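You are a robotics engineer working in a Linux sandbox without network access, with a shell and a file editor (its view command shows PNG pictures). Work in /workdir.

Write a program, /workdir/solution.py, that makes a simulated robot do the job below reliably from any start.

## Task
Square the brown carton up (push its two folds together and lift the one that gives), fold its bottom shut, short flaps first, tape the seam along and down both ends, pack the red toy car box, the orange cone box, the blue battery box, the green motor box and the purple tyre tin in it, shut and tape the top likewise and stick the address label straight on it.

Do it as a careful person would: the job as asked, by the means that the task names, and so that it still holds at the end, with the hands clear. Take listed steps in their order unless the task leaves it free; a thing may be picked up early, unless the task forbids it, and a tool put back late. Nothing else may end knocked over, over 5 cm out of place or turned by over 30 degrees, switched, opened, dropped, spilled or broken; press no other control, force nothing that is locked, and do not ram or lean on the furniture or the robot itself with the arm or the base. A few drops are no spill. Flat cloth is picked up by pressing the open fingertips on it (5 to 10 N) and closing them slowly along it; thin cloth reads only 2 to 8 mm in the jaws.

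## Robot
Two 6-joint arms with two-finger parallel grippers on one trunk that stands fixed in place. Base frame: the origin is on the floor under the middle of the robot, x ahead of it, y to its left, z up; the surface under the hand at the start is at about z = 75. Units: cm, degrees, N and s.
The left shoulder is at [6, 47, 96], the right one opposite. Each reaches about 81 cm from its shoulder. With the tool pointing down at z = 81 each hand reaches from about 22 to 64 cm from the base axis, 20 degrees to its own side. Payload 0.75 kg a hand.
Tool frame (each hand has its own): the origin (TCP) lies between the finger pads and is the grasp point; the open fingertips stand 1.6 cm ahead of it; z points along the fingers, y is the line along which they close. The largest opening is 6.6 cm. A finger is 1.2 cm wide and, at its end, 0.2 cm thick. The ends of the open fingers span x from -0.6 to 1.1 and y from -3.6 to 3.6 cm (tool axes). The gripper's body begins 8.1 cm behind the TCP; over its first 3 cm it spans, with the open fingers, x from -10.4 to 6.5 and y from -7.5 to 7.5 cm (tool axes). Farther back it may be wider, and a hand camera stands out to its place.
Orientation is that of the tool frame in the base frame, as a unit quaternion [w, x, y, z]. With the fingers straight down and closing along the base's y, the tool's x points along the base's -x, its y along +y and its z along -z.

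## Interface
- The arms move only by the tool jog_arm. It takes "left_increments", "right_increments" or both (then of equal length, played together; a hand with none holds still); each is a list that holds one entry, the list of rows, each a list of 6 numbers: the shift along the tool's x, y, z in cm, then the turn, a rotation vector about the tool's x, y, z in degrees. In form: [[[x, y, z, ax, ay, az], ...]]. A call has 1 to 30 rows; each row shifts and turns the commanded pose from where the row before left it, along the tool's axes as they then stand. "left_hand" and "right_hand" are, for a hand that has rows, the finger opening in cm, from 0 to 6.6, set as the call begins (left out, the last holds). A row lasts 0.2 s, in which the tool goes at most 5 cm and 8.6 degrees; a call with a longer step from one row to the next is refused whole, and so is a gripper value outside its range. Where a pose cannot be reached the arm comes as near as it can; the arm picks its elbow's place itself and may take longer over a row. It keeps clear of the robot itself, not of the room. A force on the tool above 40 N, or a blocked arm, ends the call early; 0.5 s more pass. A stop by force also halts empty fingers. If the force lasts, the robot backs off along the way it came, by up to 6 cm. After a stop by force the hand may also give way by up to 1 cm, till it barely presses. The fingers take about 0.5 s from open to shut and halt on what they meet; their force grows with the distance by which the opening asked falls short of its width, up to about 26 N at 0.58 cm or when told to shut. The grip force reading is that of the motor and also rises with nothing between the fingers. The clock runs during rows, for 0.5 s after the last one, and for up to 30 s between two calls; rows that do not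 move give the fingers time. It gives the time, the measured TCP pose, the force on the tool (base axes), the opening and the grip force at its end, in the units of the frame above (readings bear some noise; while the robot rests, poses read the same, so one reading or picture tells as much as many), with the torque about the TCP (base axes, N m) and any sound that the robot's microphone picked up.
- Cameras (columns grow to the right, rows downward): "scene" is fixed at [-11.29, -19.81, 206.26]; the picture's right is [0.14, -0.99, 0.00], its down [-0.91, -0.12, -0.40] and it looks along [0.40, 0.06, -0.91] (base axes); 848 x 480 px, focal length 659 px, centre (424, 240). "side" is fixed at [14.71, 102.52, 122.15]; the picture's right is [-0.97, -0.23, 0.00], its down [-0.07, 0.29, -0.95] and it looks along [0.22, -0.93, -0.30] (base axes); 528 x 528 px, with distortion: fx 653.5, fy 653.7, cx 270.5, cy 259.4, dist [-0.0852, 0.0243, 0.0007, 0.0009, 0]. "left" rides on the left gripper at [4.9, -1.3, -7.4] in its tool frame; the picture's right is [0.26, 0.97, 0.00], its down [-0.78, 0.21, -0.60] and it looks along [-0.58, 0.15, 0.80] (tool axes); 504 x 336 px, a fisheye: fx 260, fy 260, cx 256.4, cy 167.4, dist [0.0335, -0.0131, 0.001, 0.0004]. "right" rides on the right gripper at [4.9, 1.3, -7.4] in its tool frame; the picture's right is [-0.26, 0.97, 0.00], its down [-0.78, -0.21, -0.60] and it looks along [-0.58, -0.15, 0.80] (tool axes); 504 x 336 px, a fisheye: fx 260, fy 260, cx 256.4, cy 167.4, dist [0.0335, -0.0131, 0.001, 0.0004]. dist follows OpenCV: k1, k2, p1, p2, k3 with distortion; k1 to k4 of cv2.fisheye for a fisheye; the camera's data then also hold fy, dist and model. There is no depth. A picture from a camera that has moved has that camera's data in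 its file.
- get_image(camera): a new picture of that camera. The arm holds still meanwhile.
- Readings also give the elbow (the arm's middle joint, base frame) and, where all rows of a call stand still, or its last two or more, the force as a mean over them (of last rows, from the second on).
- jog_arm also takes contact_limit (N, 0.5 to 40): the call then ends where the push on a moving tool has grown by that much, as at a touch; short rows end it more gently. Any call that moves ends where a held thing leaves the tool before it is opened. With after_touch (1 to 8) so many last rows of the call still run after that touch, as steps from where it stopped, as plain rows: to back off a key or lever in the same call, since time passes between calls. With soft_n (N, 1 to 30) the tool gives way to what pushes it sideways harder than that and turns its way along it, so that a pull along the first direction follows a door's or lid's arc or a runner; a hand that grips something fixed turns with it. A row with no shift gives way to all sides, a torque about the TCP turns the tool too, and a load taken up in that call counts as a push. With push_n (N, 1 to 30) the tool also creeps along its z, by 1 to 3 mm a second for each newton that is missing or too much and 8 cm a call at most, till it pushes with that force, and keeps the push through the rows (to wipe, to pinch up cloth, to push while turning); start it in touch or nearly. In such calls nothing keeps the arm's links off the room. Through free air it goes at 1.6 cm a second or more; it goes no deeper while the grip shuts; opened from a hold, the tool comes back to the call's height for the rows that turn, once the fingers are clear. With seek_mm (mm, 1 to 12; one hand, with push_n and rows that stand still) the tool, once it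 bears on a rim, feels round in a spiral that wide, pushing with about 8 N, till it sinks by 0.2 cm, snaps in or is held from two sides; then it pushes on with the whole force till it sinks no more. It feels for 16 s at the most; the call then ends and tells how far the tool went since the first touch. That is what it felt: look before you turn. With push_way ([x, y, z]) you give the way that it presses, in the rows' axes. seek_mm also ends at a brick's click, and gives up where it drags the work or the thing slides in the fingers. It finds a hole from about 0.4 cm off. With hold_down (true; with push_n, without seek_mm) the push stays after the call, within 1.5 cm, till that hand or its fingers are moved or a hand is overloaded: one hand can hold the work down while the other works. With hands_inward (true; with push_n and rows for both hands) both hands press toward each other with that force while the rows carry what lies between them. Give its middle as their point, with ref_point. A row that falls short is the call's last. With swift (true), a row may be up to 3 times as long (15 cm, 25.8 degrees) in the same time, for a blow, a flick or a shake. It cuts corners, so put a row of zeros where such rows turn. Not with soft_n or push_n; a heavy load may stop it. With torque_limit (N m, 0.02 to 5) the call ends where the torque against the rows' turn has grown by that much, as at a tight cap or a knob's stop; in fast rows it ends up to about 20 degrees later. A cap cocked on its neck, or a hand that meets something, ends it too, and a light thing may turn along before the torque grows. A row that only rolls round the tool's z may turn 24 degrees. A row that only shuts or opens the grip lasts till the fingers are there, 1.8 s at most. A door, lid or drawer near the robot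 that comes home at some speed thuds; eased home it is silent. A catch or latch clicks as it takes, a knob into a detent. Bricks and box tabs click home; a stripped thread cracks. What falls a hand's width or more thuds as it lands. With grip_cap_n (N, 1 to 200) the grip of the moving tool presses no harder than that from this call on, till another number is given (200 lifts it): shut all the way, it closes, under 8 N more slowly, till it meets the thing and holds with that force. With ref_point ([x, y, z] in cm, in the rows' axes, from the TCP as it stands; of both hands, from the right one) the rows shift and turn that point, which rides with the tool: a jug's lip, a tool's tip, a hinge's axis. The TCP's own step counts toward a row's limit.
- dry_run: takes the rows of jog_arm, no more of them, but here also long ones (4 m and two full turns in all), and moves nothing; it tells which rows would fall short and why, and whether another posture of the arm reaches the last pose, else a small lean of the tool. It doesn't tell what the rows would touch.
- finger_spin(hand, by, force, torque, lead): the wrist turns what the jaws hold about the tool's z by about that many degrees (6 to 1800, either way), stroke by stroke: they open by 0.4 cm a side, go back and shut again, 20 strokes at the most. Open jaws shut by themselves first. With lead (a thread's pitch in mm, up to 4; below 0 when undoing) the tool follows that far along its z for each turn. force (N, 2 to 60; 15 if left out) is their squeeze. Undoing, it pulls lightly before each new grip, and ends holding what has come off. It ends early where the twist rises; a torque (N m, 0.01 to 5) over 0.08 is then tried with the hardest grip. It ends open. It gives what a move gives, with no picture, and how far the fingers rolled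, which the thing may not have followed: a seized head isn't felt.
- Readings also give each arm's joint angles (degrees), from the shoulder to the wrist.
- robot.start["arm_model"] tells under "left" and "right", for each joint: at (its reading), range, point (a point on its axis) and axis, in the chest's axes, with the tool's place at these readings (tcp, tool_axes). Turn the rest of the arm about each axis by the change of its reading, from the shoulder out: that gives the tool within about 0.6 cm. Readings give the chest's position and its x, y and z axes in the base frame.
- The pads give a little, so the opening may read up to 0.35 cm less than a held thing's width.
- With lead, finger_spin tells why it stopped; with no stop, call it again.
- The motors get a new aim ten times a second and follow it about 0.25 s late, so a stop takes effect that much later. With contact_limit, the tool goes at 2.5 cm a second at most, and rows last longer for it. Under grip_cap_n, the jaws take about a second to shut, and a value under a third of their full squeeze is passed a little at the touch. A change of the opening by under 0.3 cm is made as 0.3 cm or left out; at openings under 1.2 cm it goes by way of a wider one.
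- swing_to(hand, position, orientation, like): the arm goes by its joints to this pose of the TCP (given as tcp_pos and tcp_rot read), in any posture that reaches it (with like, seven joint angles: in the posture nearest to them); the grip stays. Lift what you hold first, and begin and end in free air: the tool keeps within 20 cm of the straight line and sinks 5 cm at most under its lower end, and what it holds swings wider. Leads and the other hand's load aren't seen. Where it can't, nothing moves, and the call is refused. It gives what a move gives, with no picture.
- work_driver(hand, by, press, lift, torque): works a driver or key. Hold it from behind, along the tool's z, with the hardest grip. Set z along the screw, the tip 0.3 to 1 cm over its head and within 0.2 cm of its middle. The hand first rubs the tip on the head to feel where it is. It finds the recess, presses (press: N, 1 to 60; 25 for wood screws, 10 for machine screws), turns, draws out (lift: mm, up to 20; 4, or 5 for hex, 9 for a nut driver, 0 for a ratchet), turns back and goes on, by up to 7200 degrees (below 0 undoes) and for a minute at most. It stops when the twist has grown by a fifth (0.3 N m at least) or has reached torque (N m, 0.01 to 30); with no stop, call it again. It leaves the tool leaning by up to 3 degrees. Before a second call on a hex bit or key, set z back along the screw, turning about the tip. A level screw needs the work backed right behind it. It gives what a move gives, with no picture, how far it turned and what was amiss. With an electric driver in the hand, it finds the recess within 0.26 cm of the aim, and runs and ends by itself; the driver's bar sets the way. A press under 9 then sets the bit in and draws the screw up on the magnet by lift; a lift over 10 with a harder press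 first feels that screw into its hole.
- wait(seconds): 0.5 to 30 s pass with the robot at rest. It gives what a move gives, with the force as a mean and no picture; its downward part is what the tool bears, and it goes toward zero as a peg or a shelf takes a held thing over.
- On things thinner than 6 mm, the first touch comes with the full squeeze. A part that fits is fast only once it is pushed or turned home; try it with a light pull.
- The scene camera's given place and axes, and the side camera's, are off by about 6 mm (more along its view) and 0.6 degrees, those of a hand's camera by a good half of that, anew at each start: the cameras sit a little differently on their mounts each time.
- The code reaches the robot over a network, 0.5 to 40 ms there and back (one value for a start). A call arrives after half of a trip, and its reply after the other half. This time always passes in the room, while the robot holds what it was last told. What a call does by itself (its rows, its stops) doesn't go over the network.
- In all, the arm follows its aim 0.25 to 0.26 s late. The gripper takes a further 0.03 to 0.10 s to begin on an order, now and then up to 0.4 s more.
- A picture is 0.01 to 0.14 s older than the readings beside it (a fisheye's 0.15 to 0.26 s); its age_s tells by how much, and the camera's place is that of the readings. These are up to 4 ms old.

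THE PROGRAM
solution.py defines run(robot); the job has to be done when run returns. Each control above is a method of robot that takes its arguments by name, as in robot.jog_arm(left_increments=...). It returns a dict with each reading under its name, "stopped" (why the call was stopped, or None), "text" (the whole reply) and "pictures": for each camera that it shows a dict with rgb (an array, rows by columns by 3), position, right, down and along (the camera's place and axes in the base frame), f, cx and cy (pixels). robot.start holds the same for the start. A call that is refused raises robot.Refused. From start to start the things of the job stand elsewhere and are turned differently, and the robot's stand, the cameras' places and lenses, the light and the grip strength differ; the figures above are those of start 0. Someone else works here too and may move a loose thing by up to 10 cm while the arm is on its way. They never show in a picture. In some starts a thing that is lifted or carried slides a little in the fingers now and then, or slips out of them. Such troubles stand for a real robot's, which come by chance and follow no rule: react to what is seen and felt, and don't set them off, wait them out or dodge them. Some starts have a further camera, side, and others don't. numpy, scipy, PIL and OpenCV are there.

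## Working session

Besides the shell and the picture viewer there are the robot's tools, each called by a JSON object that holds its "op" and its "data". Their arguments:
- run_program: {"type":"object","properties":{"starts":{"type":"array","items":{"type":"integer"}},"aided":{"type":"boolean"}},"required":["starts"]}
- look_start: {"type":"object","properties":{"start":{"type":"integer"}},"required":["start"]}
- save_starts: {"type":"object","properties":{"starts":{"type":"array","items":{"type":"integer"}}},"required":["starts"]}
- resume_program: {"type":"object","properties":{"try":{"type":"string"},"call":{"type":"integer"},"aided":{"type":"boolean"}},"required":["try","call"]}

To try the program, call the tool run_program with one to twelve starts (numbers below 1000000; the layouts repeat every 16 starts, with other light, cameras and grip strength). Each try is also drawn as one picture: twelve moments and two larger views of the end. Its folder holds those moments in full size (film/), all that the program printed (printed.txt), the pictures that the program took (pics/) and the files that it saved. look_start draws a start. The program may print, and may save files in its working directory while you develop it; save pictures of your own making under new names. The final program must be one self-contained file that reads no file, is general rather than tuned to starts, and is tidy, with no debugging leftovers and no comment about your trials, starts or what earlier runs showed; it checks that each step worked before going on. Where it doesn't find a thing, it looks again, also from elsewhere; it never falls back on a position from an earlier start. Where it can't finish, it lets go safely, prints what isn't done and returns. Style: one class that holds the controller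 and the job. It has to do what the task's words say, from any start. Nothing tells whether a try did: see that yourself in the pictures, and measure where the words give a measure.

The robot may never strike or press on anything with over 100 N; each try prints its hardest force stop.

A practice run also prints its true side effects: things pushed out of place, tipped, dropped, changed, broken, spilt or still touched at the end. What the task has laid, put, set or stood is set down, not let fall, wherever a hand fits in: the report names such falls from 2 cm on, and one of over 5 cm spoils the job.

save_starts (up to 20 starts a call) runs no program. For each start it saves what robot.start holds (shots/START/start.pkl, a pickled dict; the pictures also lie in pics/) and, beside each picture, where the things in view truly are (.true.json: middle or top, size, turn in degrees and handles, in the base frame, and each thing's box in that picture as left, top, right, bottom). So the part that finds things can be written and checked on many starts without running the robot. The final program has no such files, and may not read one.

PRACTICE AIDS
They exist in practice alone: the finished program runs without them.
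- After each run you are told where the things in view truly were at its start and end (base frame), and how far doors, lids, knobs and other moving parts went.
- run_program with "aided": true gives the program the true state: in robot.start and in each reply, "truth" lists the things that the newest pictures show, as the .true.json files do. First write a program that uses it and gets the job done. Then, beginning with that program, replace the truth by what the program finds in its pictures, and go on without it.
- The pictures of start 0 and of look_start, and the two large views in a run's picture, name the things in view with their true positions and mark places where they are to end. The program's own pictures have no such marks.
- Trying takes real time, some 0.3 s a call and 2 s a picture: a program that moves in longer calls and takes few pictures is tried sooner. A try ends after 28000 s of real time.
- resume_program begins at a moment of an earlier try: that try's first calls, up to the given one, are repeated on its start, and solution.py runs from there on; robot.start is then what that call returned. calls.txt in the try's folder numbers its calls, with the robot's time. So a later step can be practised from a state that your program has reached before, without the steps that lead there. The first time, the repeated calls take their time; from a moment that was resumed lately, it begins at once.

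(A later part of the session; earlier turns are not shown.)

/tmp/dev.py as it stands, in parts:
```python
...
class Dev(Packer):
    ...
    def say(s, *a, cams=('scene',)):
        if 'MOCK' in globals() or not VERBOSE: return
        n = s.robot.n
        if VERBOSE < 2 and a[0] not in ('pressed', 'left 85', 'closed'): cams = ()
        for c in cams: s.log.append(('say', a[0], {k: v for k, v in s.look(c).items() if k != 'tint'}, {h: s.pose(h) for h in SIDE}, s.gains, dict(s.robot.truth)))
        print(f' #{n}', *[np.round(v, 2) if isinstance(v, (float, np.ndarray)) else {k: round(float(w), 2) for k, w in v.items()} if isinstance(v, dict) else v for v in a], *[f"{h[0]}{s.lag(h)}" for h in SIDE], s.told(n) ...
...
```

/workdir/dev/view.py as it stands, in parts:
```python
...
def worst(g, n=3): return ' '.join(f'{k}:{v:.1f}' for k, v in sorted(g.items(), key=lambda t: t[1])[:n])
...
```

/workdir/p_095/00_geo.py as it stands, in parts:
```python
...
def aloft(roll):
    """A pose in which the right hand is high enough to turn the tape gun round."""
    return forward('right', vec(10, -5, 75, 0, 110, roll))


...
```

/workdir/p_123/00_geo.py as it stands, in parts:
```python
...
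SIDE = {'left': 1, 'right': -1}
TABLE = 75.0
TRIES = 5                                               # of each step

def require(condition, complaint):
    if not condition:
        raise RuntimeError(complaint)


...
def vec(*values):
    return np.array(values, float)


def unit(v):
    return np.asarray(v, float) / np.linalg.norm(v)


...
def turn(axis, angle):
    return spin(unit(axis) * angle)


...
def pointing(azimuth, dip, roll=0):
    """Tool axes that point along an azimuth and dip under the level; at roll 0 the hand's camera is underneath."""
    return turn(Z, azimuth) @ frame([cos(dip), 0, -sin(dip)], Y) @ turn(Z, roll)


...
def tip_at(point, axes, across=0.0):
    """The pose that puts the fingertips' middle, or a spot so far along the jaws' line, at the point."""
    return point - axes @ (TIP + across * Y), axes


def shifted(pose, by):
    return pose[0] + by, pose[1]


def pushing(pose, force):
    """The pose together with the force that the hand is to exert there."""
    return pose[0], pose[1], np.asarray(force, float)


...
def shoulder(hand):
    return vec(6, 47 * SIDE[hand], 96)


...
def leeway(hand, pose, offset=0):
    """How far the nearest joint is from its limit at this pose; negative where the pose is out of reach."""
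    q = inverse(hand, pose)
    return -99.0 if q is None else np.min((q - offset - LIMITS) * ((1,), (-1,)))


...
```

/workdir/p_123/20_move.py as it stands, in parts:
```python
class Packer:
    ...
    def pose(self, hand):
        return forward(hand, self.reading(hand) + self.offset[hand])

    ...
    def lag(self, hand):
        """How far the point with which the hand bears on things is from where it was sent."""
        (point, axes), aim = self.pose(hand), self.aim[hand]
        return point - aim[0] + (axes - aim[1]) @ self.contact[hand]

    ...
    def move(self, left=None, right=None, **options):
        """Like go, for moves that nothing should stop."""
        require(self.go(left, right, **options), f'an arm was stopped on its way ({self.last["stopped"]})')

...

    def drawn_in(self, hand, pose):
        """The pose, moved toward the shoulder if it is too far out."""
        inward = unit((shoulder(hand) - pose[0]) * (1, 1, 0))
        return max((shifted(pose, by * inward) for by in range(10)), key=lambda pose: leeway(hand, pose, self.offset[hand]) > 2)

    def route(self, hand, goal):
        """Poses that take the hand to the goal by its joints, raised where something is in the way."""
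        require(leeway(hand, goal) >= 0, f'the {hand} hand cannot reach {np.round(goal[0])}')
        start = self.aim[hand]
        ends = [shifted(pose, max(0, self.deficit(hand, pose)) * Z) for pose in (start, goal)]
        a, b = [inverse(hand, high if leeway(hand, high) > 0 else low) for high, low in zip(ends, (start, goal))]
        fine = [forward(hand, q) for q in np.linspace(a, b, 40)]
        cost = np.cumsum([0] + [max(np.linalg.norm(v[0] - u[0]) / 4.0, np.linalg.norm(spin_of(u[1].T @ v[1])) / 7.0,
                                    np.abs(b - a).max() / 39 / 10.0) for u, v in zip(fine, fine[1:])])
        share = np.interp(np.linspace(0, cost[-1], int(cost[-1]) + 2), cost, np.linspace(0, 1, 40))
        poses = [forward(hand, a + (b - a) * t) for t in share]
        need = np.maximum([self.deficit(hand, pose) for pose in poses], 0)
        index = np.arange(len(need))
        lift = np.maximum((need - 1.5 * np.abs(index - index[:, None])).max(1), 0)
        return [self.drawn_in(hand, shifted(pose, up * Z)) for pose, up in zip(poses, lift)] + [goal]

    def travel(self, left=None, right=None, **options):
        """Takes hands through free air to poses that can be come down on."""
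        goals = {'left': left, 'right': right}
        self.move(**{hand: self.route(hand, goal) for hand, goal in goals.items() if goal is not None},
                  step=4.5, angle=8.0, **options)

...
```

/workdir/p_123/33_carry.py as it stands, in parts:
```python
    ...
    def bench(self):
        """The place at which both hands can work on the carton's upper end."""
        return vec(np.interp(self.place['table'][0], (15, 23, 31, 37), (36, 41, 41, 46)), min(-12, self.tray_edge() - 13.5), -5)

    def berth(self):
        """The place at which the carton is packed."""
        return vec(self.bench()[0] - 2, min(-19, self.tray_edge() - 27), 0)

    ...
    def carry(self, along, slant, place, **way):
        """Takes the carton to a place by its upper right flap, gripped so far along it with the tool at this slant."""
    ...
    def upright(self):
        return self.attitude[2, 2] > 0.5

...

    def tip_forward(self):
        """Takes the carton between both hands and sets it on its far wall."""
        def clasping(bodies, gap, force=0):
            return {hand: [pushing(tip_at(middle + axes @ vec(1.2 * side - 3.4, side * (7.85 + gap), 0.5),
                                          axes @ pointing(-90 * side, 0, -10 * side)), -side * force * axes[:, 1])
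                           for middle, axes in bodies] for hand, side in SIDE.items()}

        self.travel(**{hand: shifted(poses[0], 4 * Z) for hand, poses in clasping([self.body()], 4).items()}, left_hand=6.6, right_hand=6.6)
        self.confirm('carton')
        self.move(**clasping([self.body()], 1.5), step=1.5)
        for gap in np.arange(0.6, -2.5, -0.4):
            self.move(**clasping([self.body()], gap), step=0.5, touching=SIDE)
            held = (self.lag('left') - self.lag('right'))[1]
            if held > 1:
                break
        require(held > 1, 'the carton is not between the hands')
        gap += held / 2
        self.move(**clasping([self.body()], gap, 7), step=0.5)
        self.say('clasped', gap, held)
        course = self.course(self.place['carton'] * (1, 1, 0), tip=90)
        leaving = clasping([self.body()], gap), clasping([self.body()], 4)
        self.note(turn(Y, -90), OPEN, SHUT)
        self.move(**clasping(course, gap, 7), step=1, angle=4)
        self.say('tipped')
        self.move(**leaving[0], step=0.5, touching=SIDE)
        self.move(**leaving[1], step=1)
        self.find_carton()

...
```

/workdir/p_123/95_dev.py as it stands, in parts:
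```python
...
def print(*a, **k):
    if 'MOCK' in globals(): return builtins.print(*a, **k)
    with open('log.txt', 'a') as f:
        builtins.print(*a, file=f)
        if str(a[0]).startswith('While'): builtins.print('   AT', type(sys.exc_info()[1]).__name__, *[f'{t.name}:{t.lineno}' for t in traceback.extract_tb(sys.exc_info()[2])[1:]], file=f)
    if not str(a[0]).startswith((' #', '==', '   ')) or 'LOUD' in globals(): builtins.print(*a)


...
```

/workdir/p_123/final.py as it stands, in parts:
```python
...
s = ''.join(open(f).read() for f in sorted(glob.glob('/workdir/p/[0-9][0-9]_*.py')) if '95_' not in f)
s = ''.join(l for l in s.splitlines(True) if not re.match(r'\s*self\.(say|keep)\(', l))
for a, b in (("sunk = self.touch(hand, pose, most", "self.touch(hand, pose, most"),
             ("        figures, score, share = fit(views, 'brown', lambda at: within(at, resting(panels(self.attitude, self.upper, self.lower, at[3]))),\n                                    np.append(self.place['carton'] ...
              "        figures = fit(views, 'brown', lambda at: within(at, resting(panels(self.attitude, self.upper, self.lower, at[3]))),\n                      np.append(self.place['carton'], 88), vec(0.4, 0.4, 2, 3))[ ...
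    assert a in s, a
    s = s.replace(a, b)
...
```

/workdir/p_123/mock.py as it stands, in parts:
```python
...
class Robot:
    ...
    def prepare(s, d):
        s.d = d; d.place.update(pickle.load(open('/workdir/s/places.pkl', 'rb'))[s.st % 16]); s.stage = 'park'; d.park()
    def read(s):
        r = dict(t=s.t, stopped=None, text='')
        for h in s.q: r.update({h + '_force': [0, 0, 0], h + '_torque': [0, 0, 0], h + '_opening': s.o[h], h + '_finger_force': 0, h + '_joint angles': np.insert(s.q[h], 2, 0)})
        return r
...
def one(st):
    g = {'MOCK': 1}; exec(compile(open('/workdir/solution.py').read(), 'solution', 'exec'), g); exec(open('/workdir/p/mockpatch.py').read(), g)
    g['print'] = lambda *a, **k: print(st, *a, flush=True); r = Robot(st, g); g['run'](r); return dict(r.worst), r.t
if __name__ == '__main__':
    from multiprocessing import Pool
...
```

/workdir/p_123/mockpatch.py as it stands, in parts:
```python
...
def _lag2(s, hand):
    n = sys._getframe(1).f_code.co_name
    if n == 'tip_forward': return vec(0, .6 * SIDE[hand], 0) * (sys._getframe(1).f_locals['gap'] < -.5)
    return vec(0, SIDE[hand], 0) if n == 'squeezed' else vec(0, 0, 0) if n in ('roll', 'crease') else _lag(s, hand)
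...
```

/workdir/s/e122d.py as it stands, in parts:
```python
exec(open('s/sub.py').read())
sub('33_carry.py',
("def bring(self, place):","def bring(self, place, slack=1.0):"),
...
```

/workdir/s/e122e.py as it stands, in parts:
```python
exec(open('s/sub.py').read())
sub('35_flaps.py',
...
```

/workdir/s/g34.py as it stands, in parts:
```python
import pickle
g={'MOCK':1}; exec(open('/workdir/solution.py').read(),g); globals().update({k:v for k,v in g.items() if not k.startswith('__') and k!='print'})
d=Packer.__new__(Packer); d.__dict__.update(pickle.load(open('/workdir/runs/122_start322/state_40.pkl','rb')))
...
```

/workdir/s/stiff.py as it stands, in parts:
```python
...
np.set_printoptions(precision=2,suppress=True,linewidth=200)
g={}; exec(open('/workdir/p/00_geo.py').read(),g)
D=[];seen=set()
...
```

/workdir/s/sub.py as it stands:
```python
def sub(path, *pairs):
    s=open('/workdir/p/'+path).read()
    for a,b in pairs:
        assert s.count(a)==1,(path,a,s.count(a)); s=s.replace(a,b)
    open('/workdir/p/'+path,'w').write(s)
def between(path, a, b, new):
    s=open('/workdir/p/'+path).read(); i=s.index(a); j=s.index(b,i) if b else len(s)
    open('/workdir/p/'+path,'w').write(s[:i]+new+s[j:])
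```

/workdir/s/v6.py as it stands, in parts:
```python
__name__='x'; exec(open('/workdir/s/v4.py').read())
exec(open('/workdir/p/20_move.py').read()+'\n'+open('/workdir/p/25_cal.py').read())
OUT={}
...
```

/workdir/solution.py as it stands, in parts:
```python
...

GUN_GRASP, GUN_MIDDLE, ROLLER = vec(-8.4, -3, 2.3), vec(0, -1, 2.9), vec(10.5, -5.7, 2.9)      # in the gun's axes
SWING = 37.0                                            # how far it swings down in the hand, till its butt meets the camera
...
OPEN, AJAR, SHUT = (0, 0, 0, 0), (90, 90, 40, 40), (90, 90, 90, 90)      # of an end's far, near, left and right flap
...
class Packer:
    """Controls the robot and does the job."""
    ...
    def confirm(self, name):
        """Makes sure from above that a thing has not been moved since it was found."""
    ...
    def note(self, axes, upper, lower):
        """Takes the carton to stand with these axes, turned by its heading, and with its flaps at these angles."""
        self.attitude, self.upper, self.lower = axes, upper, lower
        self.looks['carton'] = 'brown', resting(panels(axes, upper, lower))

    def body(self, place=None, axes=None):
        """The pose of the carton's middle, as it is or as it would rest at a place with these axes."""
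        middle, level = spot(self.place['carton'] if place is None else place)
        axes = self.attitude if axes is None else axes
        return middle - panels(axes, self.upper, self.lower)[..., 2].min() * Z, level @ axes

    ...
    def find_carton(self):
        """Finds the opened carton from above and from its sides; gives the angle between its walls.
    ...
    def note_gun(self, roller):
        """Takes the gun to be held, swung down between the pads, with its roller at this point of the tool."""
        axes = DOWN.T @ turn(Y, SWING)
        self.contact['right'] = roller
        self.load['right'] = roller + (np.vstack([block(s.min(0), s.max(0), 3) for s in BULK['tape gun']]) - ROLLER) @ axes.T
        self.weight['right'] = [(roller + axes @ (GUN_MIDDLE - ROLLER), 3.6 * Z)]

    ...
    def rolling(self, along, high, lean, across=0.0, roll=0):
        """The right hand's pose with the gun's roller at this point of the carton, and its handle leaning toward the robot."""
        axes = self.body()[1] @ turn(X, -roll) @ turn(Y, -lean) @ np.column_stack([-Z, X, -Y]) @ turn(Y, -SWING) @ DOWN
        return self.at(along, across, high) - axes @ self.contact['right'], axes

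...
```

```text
truly, at the end (base frame, cm): brown carton middle [43.4, -3.9, 87.6], turned 162.0 degrees; red toy car box middle [42.7, 24.3, 77.2], turned -90.0 degrees; brown carton inside top [41.0, -11.2, 92.1], turned 162.0 degrees; orange cone box middle [50.1, 24.7, 77.0], turned -90.0 degrees; blue battery box middle [57.0, 21.5, 77.2], turned -90.0 degrees; green motor box middle [51.1, 13.5, 76.9], turned -90.0 degrees; purple tyre tin middle [46.0, 15.6, 77.2], turned -90.0 degrees; address label middle [68.2, 12.8, 82.5], turned -85.0 degrees; red tape gun middle [60.5, -17.8, 97.2], turned -153.0 degrees; brown carton left bottom flap middle [47.8, -13.2, 92.3], turned to 90.0 degrees (shut 90.0, open 0.0); brown carton left wall middle [51.4, -14.6, 87.6], turned to 87.4 degrees (shut 90.0, open 0.0); brown carton front bottom flap middle [42.2, -7.5, 92.7], turned to 90.3 degrees (shut 90.0, open 0.0); brown carton back bottom flap middle [39.2, -14.6, 92.7], turned to 89.5 degrees (shut 90.0, open 0.0); brown carton left top flap middle [51.4, -14.6, 79.2], turned to 0.0 degrees (shut 90.0, open 0.0); brown carton back wall middle [38.0, -18.3, 87.6], turned to 92.6 degrees (shut 90.0, open 0.0); brown carton right bottom flap middle [33.7, -8.9, 92.3], turned to 90.0 degrees (shut 90.0, open 0.0)
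truly, parts that move: brown carton front bottom flap turns from 90 (shut) to 0 (open) degrees: 0 at the start, -3.4 to 90.3 on the way, 90.3 at the end; brown carton left bottom flap turns from 90 (shut) to 0 (open) degrees: 0 at the start, 0 to 109.6 on the way, 90 at the end; brown carton back bottom flap turns from 90 (shut) to 0 (open) degrees: 0 at the start, -1.5 to 90.3 on the way, 89.5 at the end; brown carton right bottom flap turns from 90 (shut) to 0 (open) degrees: -0 at the start, -0 to 111.1 on the way, 90 at the end; brown carton left wall turns from 90 (shut) to 0 (open) degrees: 2 at the start, 2 to 91.4 on the way, 87.4 at the end; brown carton back wall turns from 90 (shut) to 0 (open) degrees: 178 at the start, 88.6 to 178 on the way, 92.6 at the end; brown carton right wall turns from 90 (shut) to 0 (open) degrees: 2 at the start, 2 to 91.4 on the way, 87.4 at the end; brown carton left top flap turns from 90 (shut) to 0 (open) degrees: 0 at the start, 0 to 0 on the way, 0 at the end
While taping its bottom: an arm was stopped on its way (stopped in row 3 (right hand): the force on the tool passed its limit at 40 N (the readings are from after the stop); the commanded pose is now the measured one)
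While taping its bottom: an arm was stopped on its way (stopped in row 3 (right hand): the force on the tool passed its limit at 40 N (the readings are from after the stop); the commanded pose is now the measured one)
While taping its bottom: the right hand cannot reach [ 57. -19. 121.]
While taping its bottom: the right hand cannot reach [ 56. -19. 121.]
While taping its bottom: the right hand cannot reach [ 57. -19. 121.]
While letting go: the right hand cannot reach [ 57. -19. 121.]
While letting go: the right hand cannot reach [ 57. -19. 121.]
While letting go: the right hand cannot reach [ 57. -19. 121.]
While letting go: the right hand cannot reach [ 57. -19. 121.]
While letting go: the right hand cannot reach [ 60. -16. 107.]
Not done: taping its bottom, turning it over, packing the red box, packing the orange box, packing the blue box, packing the green box, packing the purple tin, folding its top shut, taping its top, sticking the label on

start 413: the program ran to its end; ended at 1379 s after 709 calls; force stops 0; side effects: none; picture: runs/123_start413/film.png
truly, at the start (base frame, cm): brown carton middle [40.5, -11.5, 75.2], turned -84.0 degrees; red toy car box middle [32.7, 24.3, 77.2], turned -90.0 degrees; brown carton inside top [36.0, -11.9, 82.8], turned -84.0 degrees; orange cone box middle [40.1, 24.7, 77.0], turned -90.0 degrees; blue battery box middle [47.0, 21.5, 77.2], turned -90.0 degrees; green motor box middle [41.1, 13.5, 76.9], turned -90.0 degrees; purple tyre tin middle [33.1, 13.1, 77.2], turned -90.0 degrees; address label middle [60.9, 12.3, 82.5], turned -89.0 degrees; grey order tray middle [39.5, 19.5, 75.6], turned -90.0 degrees; brown carton left bottom flap middle [31.7, -8.8, 75.8], turned to 0.0 degrees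 (shut 90.0, open 0.0); brown carton front bottom flap middle [31.6, -12.3, 75.2], turned to 0.0 degrees (shut 90.0, open 0.0); brown carton left wall middle [40.1, -8.0, 75.8], turned to 2.0 degrees (shut 90.0, open 0.0); brown carton back bottom flap middle [33.0, -27.2, 76.1], turned to 0.0 degrees (shut 90.0, open 0.0); brown carton left top flap middle [48.6, -7.1, 75.8], turned to 0.0 degrees (shut 90.0, open 0.0); brown carton back wall middle [41.9, -26.4, 76.1], turned to 178.0 degrees (shut 90.0, open 0.0); brown carton front top flap middle [49.3, -10.6, 75.2], turned to 0.0 degrees (shut 90.0, open 0.0)
truly, at the end (base frame, cm): brown carton middle [42.9, -4.6, 80.2], turned -13.0 degrees; red toy car box middle [47.6, -10.3, 77.5], turned 76.0 degrees; brown carton inside top [41.2, -12.1, 75.8], turned -13.0 degrees; orange cone box middle [36.5, -7.6, 77.3], turned 76.0 degrees; blue battery box middle [42.3, -8.1, 77.1], turned -102.0 degrees; green motor box middle [34.8, -15.5, 77.2], turned 70.0 degrees; purple tyre tin middle [40.6, -16.6, 77.1], turned 108.0 degrees; address label middle [41.8, -9.9, 85.5], turned -103.0 degrees; brown carton left top flap middle [34.1, -10.5, 84.9], turned to 90.0 degrees (shut 90.0, open 0.0); brown carton left wall middle [30.4, -9.7, 80.2], turned to 89.1 degrees (shut 90.0, open 0.0); brown carton back top flap middle [40.6, -16.0, 85.3], turned to 90.2 degrees (shut 90.0, open 0.0); brown carton back wall middle [39.7, -19.7, 80.2], turned to 90.9 degrees (shut 90.0, open 0.0); brown carton left bottom flap middle [34.1, -10.5, 75.5], turned to 89.7 degrees (shut 90.0, open 0.0); grey order tray middle [39.5, 19.5, 75.6], turned -90.0 degrees; brown carton front top flap middle [42.1, -8.4, 85.3], turned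 to 90.3 degrees (shut 90.0, open 0.0)
truly, parts that move: brown carton left bottom flap turns from 90 (shut) to 0 (open) degrees: 0 at the start, 0 to 109 on the way, 89.7 at the end; brown carton front bottom flap turns from 90 (shut) to 0 (open) degrees: 0 at the start, -2.7 to 90.4 on the way, 90 at the end; brown carton left wall turns from 90 (shut) to 0 (open) degrees: 2 at the start, 2 to 93.1 on the way, 89.1 at the end; brown carton back bottom flap turns from 90 (shut) to 0 (open) degrees: 0 at the start, -4.2 to 90.4 on the way, 90 at the end; brown carton left top flap turns from 90 (shut) to 0 (open) degrees: 0 at the start, 0 to 109.6 on the way, 90 at the end; brown carton back wall turns from 90 (shut) to 0 (open) degrees: 178 at the start, 86.9 to 178 on the way, 90.9 at the end; brown carton front top flap turns from 90 (shut) to 0 (open) degrees: 0 at the start, -2.3 to 90.4 on the way, 90.3 at the end; reverse button slides from 0 (shut) to 2 (open) mm: -0 at the start, -0 to -0 on the way, -0 at the end
The parcel is packed, taped and labelled.

start 414: the program ran to its end; ended at 1478 s after 753 calls; force stops 0; side effects: none; picture: runs/123_start414/film.png
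truly, at the start (base frame, cm): brown carton middle [41.3, -11.4, 75.2], turned -90.0 degrees; red toy car box middle [32.7, 24.3, 77.2], turned -90.0 degrees; brown carton inside top [36.8, -11.4, 82.8], turned -90.0 degrees; orange cone box middle [40.1, 24.7, 77.0], turned -90.0 degrees; blue battery box middle [47.0, 21.5, 77.2], turned -90.0 degrees; green motor box middle [41.1, 13.5, 76.9], turned -90.0 degrees; purple tyre tin middle [33.1, 13.1, 77.2], turned -90.0 degrees; address label middle [58.7, 13.6, 82.5], turned -93.0 degrees; grey order tray middle [39.5, 19.5, 75.6], turned -90.0 degrees; brown carton left bottom flap middle [32.8, -7.9, 75.8], turned to 0.0 degrees (shut 90.0, open 0.0); brown carton front bottom flap middle [32.4, -11.4, 75.2], turned to 0.0 degrees (shut 90.0, open 0.0); label feeder middle [61.3, 13.4, 78.7], turned -93.0 degrees; brown carton left wall middle [41.3, -7.9, 75.8], turned to 2.0 degrees (shut 90.0, open 0.0); brown carton back bottom flap middle [32.3, -26.4, 76.1], turned to 0.0 degrees (shut 90.0, open 0.0); remote control middle [61.2, 39.0, 76.3], turned -86.0 degrees; brown carton left top flap middle [49.8, -7.9, 75.8], turned to 0.0 degrees (shut 90.0, open 0.0)
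truly, at the end (base frame, cm): brown carton middle [42.8, -5.0, 80.2], turned -16.0 degrees; red toy car box middle [47.2, -11.1, 77.5], turned -104.0 degrees; brown carton inside top [40.7, -12.3, 75.8], turned -16.0 degrees; orange cone box middle [36.0, -7.6, 77.3], turned 72.0 degrees; blue battery box middle [42.0, -8.8, 77.1], turned 74.0 degrees; green motor box middle [34.3, -14.9, 77.2], turned -108.0 degrees; purple tyre tin middle [39.7, -16.4, 77.1], turned 102.0 degrees; address label middle [41.6, -10.4, 85.6], turned -105.0 degrees; brown carton left top flap middle [33.7, -10.4, 84.9], turned to 90.0 degrees (shut 90.0, open 0.0); brown carton left wall middle [30.0, -9.4, 80.2], turned to 89.0 degrees (shut 90.0, open 0.0); brown carton back top flap middle [39.9, -16.1, 85.3], turned to 89.6 degrees (shut 90.0, open 0.0); brown carton back wall middle [38.9, -19.8, 80.2], turned to 91.0 degrees (shut 90.0, open 0.0); brown carton left bottom flap middle [33.7, -10.4, 75.5], turned to 89.7 degrees (shut 90.0, open 0.0); brown carton front top flap middle [41.7, -8.6, 85.3], turned to 90.3 degrees (shut 90.0, open 0.0); grey order tray middle [39.5, 19.5, 75.6], turned -90.0 degrees; brown carton back bottom flap middle [39.9, -16.1, 75.2], turned to 90.0 degrees (shut 90.0, open 0.0)
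truly, parts that move: brown carton left bottom flap turns from 90 (shut) to 0 (open) degrees: 0 at the start, 0 to 112.1 on the way, 89.7 at the end; brown carton front bottom flap turns from 90 (shut) to 0 (open) degrees: 0 at the start, -2.9 to 90.4 on the way, 90 at the end; brown carton left wall turns from 90 (shut) to 0 (open) degrees: 2 at the start, 2 to 89.4 on the way, 89 at the end; brown carton back bottom flap turns from 90 (shut) to 0 (open) degrees: 0 at the start, -2.3 to 90.4 on the way, 90 at the end; brown carton left top flap turns from 90 (shut) to 0 (open) degrees: 0 at the start, 0 to 112.2 on the way, 90 at the end; brown carton right bottom flap turns from 90 (shut) to 0 (open) degrees: -0 at the start, -0 to 109.7 on the way, 89.7 at the end; brown carton back wall turns from 90 (shut) to 0 (open) degrees: 178 at the start, 90.6 to 178 on the way, 91 at the end; brown carton right wall turns from 90 (shut) to 0 (open) degrees: 2 at the start, 2 to 89.4 on the way, 89 at the end
The parcel is packed, taped and labelled.

start 415: the program ran to its end; ended at 1494 s after 760 calls; force stops 0; side effects: none; picture: runs/123_start415/film.png
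truly, at the start (base frame, cm): brown carton middle [43.4, -22.5, 75.2], turned -112.0 degrees; red toy car box middle [44.9, 7.0, 77.2], turned 96.0 degrees; brown carton inside top [39.2, -20.9, 82.8], turned -112.0 degrees; orange cone box middle [37.6, 5.8, 77.0], turned 96.0 degrees; blue battery box middle [30.4, 8.2, 77.2], turned 96.0 degrees; green motor box middle [35.3, 16.8, 76.9], turned 96.0 degrees; purple tyre tin middle [43.3, 18.1, 77.2], turned 96.0 degrees; address label middle [57.7, 2.5, 82.5], turned -87.0 degrees; grey order tray middle [37.6, 11.0, 75.6], turned 96.0 degrees; brown carton left bottom flap middle [36.8, -16.1, 75.8], turned to 0.0 degrees (shut 90.0, open 0.0); brown carton front bottom flap middle [35.1, -19.2, 75.2], turned to 0.0 degrees (shut 90.0, open 0.0); brown carton left wall middle [44.7, -19.3, 75.8], turned to 2.0 degrees (shut 90.0, open 0.0); brown carton back bottom flap middle [29.6, -33.2, 76.1], turned to 0.0 degrees (shut 90.0, open 0.0); brown carton back wall middle [37.8, -36.5, 76.1], turned to 178.0 degrees (shut 90.0, open 0.0); brown carton left top flap middle [52.6, -22.4, 75.8], turned to 0.0 degrees (shut 90.0, open 0.0); brown carton front top flap middle [51.6, -25.8, 75.2], turned to 0.0 degrees (shut 90.0, open 0.0)
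truly, at the end (base frame, cm): brown carton middle [42.8, -7.9, 80.2], turned -10.0 degrees; red toy car box middle [47.8, -13.4, 77.5], turned 82.0 degrees; brown carton inside top [41.5, -15.5, 75.8], turned -10.0 degrees; orange cone box middle [37.1, -11.4, 77.3], turned 77.0 degrees; blue battery box middle [42.7, -11.8, 77.1], turned 80.0 degrees; green motor box middle [35.3, -19.4, 77.2], turned 80.0 degrees; purple tyre tin middle [41.3, -19.9, 77.1], turned -40.0 degrees; address label middle [42.0, -12.8, 85.5], turned -100.0 degrees; brown carton left top flap middle [34.3, -14.2, 84.9], turned to 90.0 degrees (shut 90.0, open 0.0); brown carton left wall middle [30.5, -13.6, 80.2], turned to 89.2 degrees (shut 90.0, open 0.0); brown carton back top flap middle [41.0, -19.3, 85.3], turned to 90.2 degrees (shut 90.0, open 0.0); brown carton back wall middle [40.4, -23.1, 80.2], turned to 90.8 degrees (shut 90.0, open 0.0); brown carton left bottom flap middle [34.3, -14.2, 75.5], turned to 89.7 degrees (shut 90.0, open 0.0); brown carton front top flap middle [42.1, -11.7, 85.3], turned to 90.3 degrees (shut 90.0, open 0.0); brown carton back bottom flap middle [41.0, -19.3, 75.2], turned to 90.0 degrees (shut 90.0, open 0.0); grey order tray middle [37.6, 11.0, 75.6], turned 96.0 degrees
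truly, parts that move: brown carton left bottom flap turns from 90 (shut) to 0 (open) degrees: 0 at the start, 0 to 108.1 on the way, 89.7 at the end; brown carton front bottom flap turns from 90 (shut) to 0 (open) degrees: 0 at the start, -2.8 to 90.4 on the way, 90 at the end; brown carton left wall turns from 90 (shut) to 0 (open) degrees: 2 at the start, 2 to 91.7 on the way, 89.2 at the end; brown carton back bottom flap turns from 90 (shut) to 0 (open) degrees: 0 at the start, -2.6 to 90.4 on the way, 90 at the end; brown carton back wall turns from 90 (shut) to 0 (open) degrees: 178 at the start, 88.3 to 178 on the way, 90.8 at the end; brown carton left top flap turns from 90 (shut) to 0 (open) degrees: 0 at the start, 0 to 113.3 on the way, 90 at the end; brown carton front top flap turns from 90 (shut) to 0 (open) degrees: 0 at the start, -2.8 to 90.4 on the way, 90.3 at the end; brown carton right bottom flap turns from 90 (shut) to 0 (open) degrees: -0 at the start, -0 to 109.4 on the way, 89.7 at the end
While packing the green box: the green box is not between the fingers
The parcel is packed, taped and labelled.
```

```bash
cd /workdir; cmp solution.py final_123.py && echo same; for r in 404 412 411; do echo "## $r"; grep -n -i -B3 -A2 "stop\|block" runs/123_start$r/calls.txt | cut -c1-200 | head -50; done; tail -25 runs/123_start412/calls.txt | cut -c1-160; ls runs/123_start412/pics | tail -30 | tr '\n' ' '
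```

```text
same
## 404
## 412
## 411
209 463.0 s jog_arm
210 464.6 s wait
211 466.9 s jog_arm
212 468.2 s jog_arm
213 469.6 s jog_arm
214 471.1 s wait
215 473.3 s jog_arm
216 474.6 s jog_arm
217 476.0 s jog_arm
218 477.5 s wait
219 478.9 s jog_arm
220 480.2 s jog_arm
221 481.5 s jog_arm
222 483.1 s wait
223 484.4 s jog_arm
224 485.7 s jog_arm
225 487.1 s jog_arm
226 488.6 s wait
227 490.0 s jog_arm
228 491.3 s jog_arm
229 492.6 s jog_arm
230 494.2 s wait
231 495.5 s jog_arm
232 496.9 s jog_arm
233 498.2 s jog_arm
129_scene.json 129_scene.png 135_scene.json 135_scene.png 139_scene.json 139_scene.png 152_scene.json 152_scene.png 154_left.json 154_left.png 156_right.json 156_right.png 158_scene.json 158_scene.png 164_scene.json 164_scene.png 166_left.json 166_left.png 168_right.json 168_right.png 171_scene.json 171_scene.png 177_scene.json 177_scene.png 179_right.json 179_right.png 189_scene.json 189_scene.png 197_scene.json 197_scene.png 
```

View /workdir/runs/123_start412/film.png

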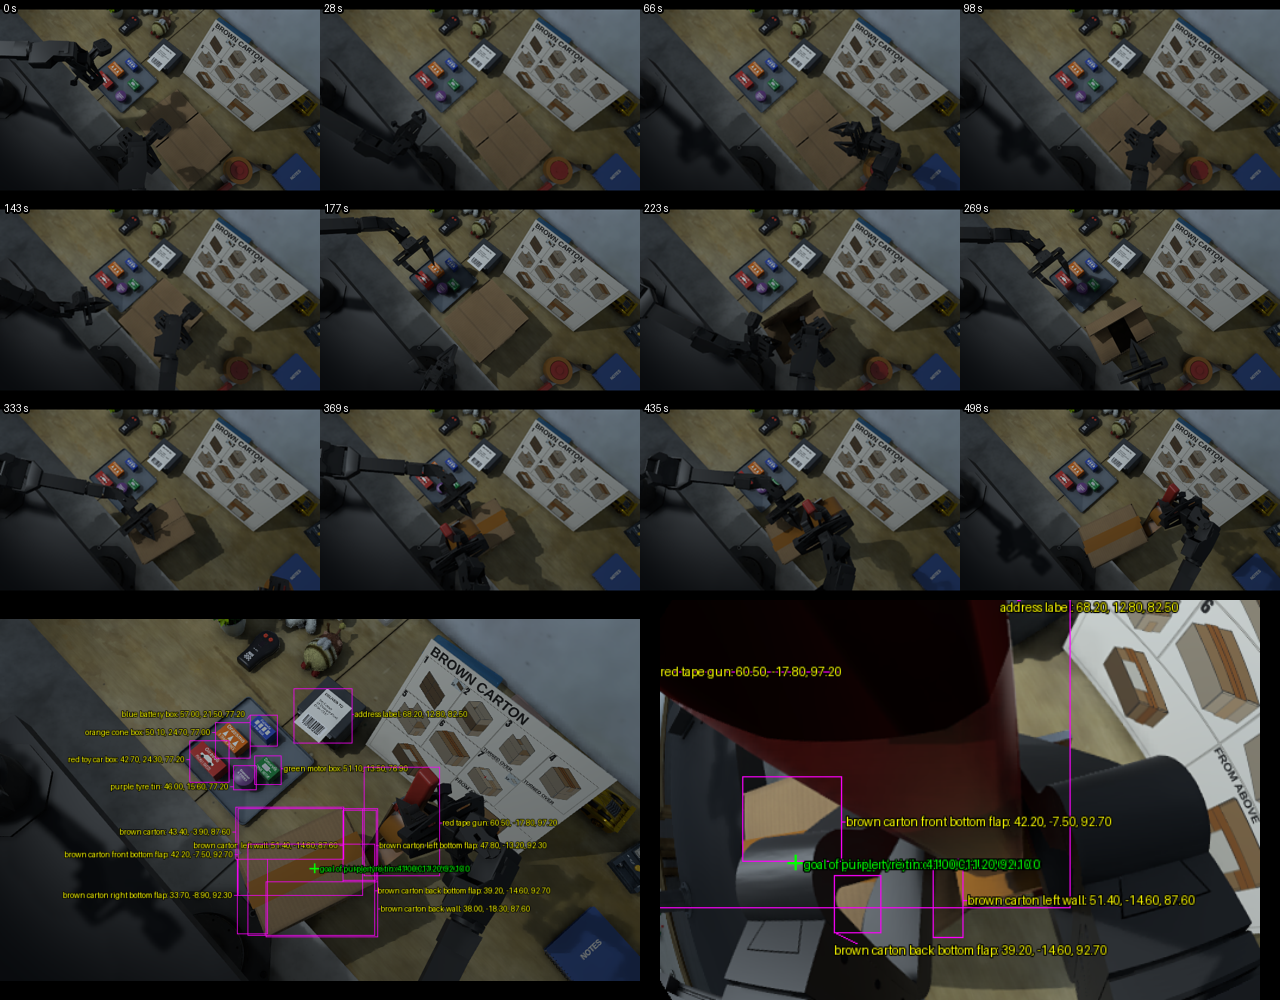

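View /workdir/runs/123_start404/film.png

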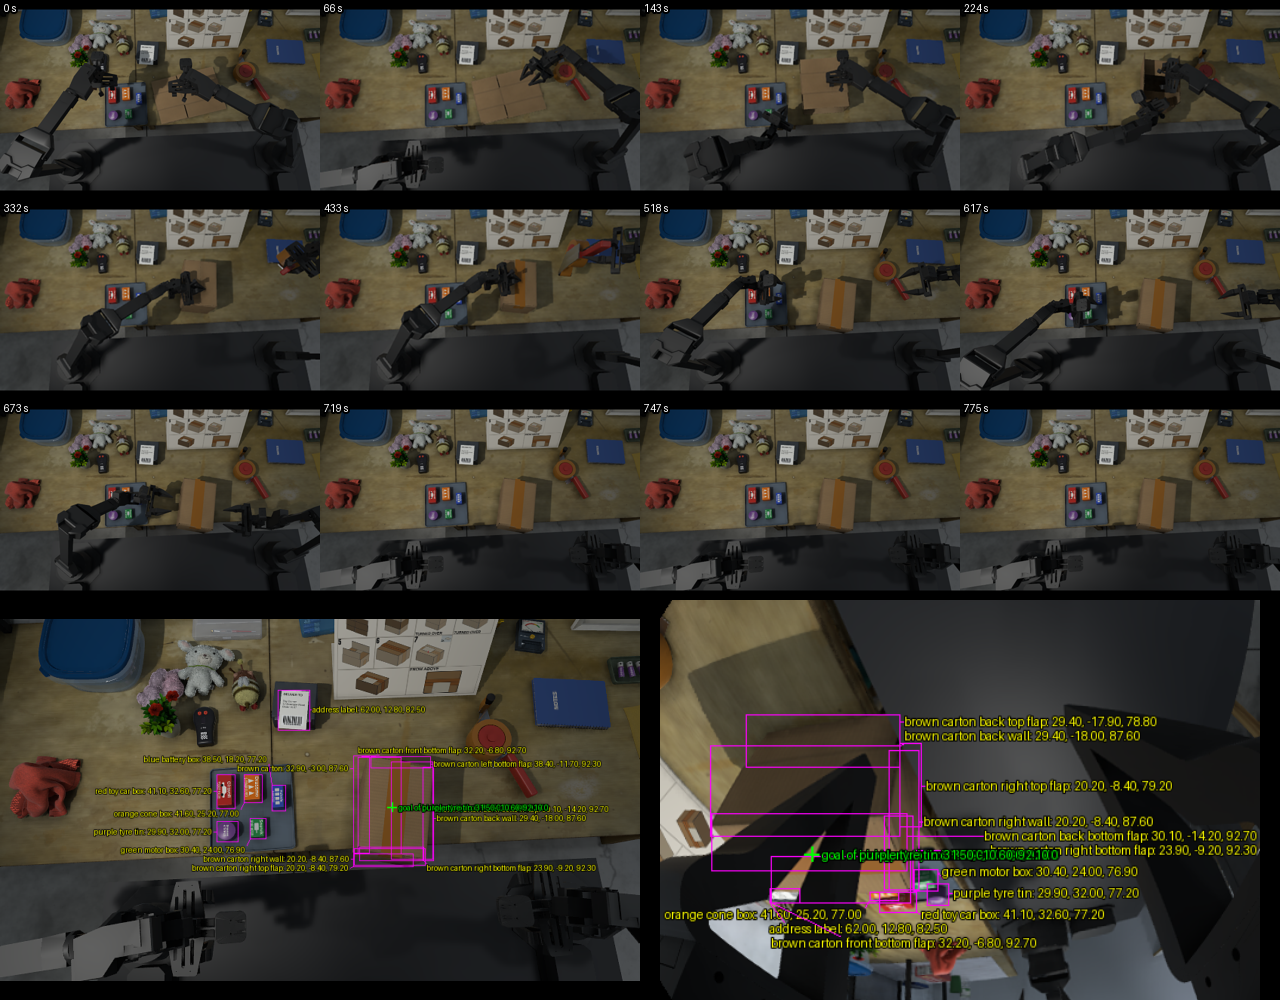

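```bash
cd /workdir; cat > s/e124.py <<'EOF'
exec(open('s/sub.py').read())
between('33_carry.py','    def tip_forward(self):',None,'''    def clasping(self, bodies, dip, gap, force=0):
        """Both hands' poses with their open fingertips so far off the side walls of the carton in these poses."""
        return {hand: [pushing(tip_at(middle + axes @ vec(1.2 * side - 3.4, side * (7.85 + gap), 0.5),
                                      axes @ pointing(-90 * side, dip, -10 * side)), -side * force * axes[:, 1])
                       for middle, axes in bodies] for hand, side in SIDE.items()}

    def clasp_ease(self, dip):
        """How far from their limits the arms stay while they take the carton between them with this dip."""
        return min(leeway(hand, poses[0], self.offset[hand])
                   for gap in (4, -1) for hand, poses in self.clasping([self.body()], dip, gap).items())

    def clasp(self, place, dip, tip=0):
        """Takes the shut carton between both hands to a place; tipped forward, it comes to lie on its far wall."""
        self.travel(**{hand: shifted(poses[0], 4 * Z) for hand, poses in self.clasping([self.body()], dip, 4).items()},
                    left_hand=6.6, right_hand=6.6)
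        self.confirm('carton')
        self.move(**self.clasping([self.body()], dip, 1.5), step=1.5)
        for gap in np.arange(0.6, -2.5, -0.4):
            self.move(**self.clasping([self.body()], dip, gap), step=0.5, touching=SIDE)
            held = (self.lag('left') - self.lag('right'))[1]
            if held > 1:
                break
        require(held > 1, 'the carton is not between the hands')
        gap += held / 2
        self.move(**self.clasping([self.body()], dip, gap, 7), step=0.5)
        self.say('clasped', gap, held)
        course = self.course(place, tip=tip)
        leaving = self.clasping([self.body()], dip, gap), self.clasping([self.body()], dip, 4)
        if tip:
            self.note(turn(Y, -90), OPEN, SHUT)
        self.move(**self.clasping(course, dip, gap, 7), step=1, angle=4)
        self.say('tipped')
        self.move(**leaving[0], step=0.5, touching=SIDE)
        self.move(**leaving[1], step=1)
        self.find_carton()

    def turn_over(self):
        """Sets the carton on its far wall and then on its taped end, at the place for packing."""
        if self.upper == SHUT:
            if self.clasp_ease(0) < 2:      # level hands cannot get at it where it stands
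                self.clasp(self.bench() * (1, 1, 0), max(range(15, 50, 5), key=lambda dip: min(self.clasp_ease(dip), 8)))
            self.clasp(self.place['carton'] * (1, 1, 0), 0, tip=90)
        if not self.upright():
            self.carry(2, -12, self.berth(), tip=90)
        require(self.upright() and self.lower == SHUT, 'the carton has not turned over')

''')
sub('20_move.py',
('''    def drawn_in(self, hand, pose):
        """The pose, moved toward the shoulder if it is too far out."""
        inward = unit((shoulder(hand) - pose[0]) * (1, 1, 0))
        return max((shifted(pose, by * inward) for by in range(10)), key=lambda pose: leeway(hand, pose, self.offset[hand]) > 2)
''','''    def raised(self, hand, pose, up):
        """The pose so much higher; where that is out of reach, nearer to the shoulder, or else less high."""
        inward = unit((shoulder(hand) - pose[0]) * (1, 1, 0))
        poses = (shifted(pose, high * Z + by * inward) for high in (*np.arange(up, 0, -1.5), 0) for by in range(10))
        return next((pose for pose in poses if leeway(hand, pose, self.offset[hand]) > 2), shifted(pose, up * Z))
'''),
("self.drawn_in(hand, shifted(pose, up * Z))","self.raised(hand, pose, up)"))
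sub('00_geo.py',("TRIES = 5 ","TRIES = 7 "))
sub('mockpatch.py',("n == 'tip_forward'","n == 'clasp'"))
EOF
python s/e124.py; V=0 p/b; cat > s/g35.py <<'EOF'
import sys,os; sys.path.insert(0,'/workdir/p'); import mock, numpy as np
def go(a):
    st,place,what=a
    g={'MOCK':1}; exec(compile(open('/workdir/solution.py').read(),'solution','exec'),g); exec(open('/workdir/p/mockpatch.py').read(),g)
    r=mock.Robot(st,g); d=g['Dev'](g['Counter'](r)); d.log=[]; d.index=5; r.prepare(d); r.stage='x'
    d.place['carton']=np.array(place,float); d.note(g['UPRIGHT'],g['SHUT'],g['OPEN'])
    e=[round(d.clasp_ease(k)) for k in (0,15,25,35,45)]
    try:
        if what=='turn': d.find_carton(); d.turn_over()
        else:
            d.former=g['UPRIGHT'],g['AJAR'],g['OPEN']; d.gun_home=d.place.pop('tape gun'); d.note_gun(g['DOWN'].T@g['turn'](g['Y'],g['SWING'])@(g['ROLLER']-g['GUN_GRASP']))
            d.aim['right']=d.rolling(g['WALL']+what[0],what[1],what[2]); R=d.route('right',d.aloft(0))
            return a,[np.round(p[0]).astype(int).tolist() for p in R[:4]],min(round(g['leeway']('right',p)) for p in R),np.round(d.aim['right'][0])
        return a,e,'ok',dict(r.worst['x'])
    except Exception as x: return a,e,repr(x)
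if __name__=='__main__':
    from multiprocessing import Pool
    for o in Pool(2).map(go,[(4,(31.5,-10.6,-11),'turn'),(5,(37.3,-11.1,-18),'turn'),(12,(41,-11.2,-18),'turn'),(4,(38,-12,-10),'turn'),(0,(40,-16,-12),'turn'),(7,(36,-12,-8),'turn'),(12,(46,-12,-15),(0,-5,8)),(12,(46,-12,-15),(2,-4,12))],1): print(o)
EOF
timeout 60 python s/g35.py
```

```text
((4, (31.5, -10.6, -11), 'turn'), [-5, 10, 18, 22, 21], 'ok', {'lim': (11.7, 'r', 5, 1080), 'arms': (13.9, 1082), 'room': (2.3, 'r', 1036, 'plat'), 'speed': (-10.0, 'l', 48)})
((5, (37.3, -11.1, -18), 'turn'), [0, 13, 23, 27, 19], 'ok', {'lim': (14.0, 'r', 5, 1080), 'arms': (13.9, 1082), 'room': (2.2, 'l', 1096, 'purp'), 'speed': (-10.0, 'l', 1098)})
((12, (41, -11.2, -18), 'turn'), [5, 18, 23, 25, 22], 'ok', {'lim': (7.4, 'r', 5, 1080), 'arms': (14.6, 1088), 'room': (1.7, 'l', 1097, 'purp'), 'speed': (-9.9, 'l', 48)})
((4, (38, -12, -10), 'turn'), [7, 20, 31, 33, 30], 'ok', {'lim': (8.3, 'r', 5, 1080), 'arms': (14.7, 1082), 'room': (0.6, 'r', 1037, 'plat'), 'speed': (-9.8, 'r', 1044)})
((0, (40, -16, -12), 'turn'), [8, 20, 23, 24, 23], 'ok', {'lim': (8.4, 'r', 5, 1036), 'arms': (14.7, 1088), 'room': (1.6, 'r', 1036, 'plat'), 'speed': (-11.4, 'r', 1034)})
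((7, (36, -12, -8), 'turn'), [5, 19, 29, 31, 30], 'ok', {'lim': (6.6, 'r', 5, 1080), 'arms': (14.7, 1082), 'room': (0.1, 'r', 1036, 'plat'), 'speed': (-9.8, 'r', 1044)})
((12, (46, -12, -15), (0, -5, 8)), [[57, -16, 121], [58, -17, 119], [58, -18, 117], [58, -20, 115]], 7, array([ 58., -15., 106.]))
((12, (46, -12, -15), (2, -4, 12)), [[59, -15, 118], [60, -17, 117], [60, -19, 116], [60, -21, 115]], 15, array([ 59., -15., 107.]))
```

```bash
cd /workdir; python p/final.py; cp solution.py final_124.py; rm -rf p_124; cp -r p p_124; V=0 p/b; cat >> solution.py <<'EOF'
LAST = 6
TRIES = 5
def _ease(s, dip):
    v = Packer.clasp_ease(s, dip)
    if dip == 0: print(' # level ease', round(v, 1), s.place['carton']); return -1
    return v
Dev.clasp_ease = _ease
EOF
```

```text
once: ['__init__'] []
unknown: set()
undefined: set()
1785 lines, longest 139 False False
```

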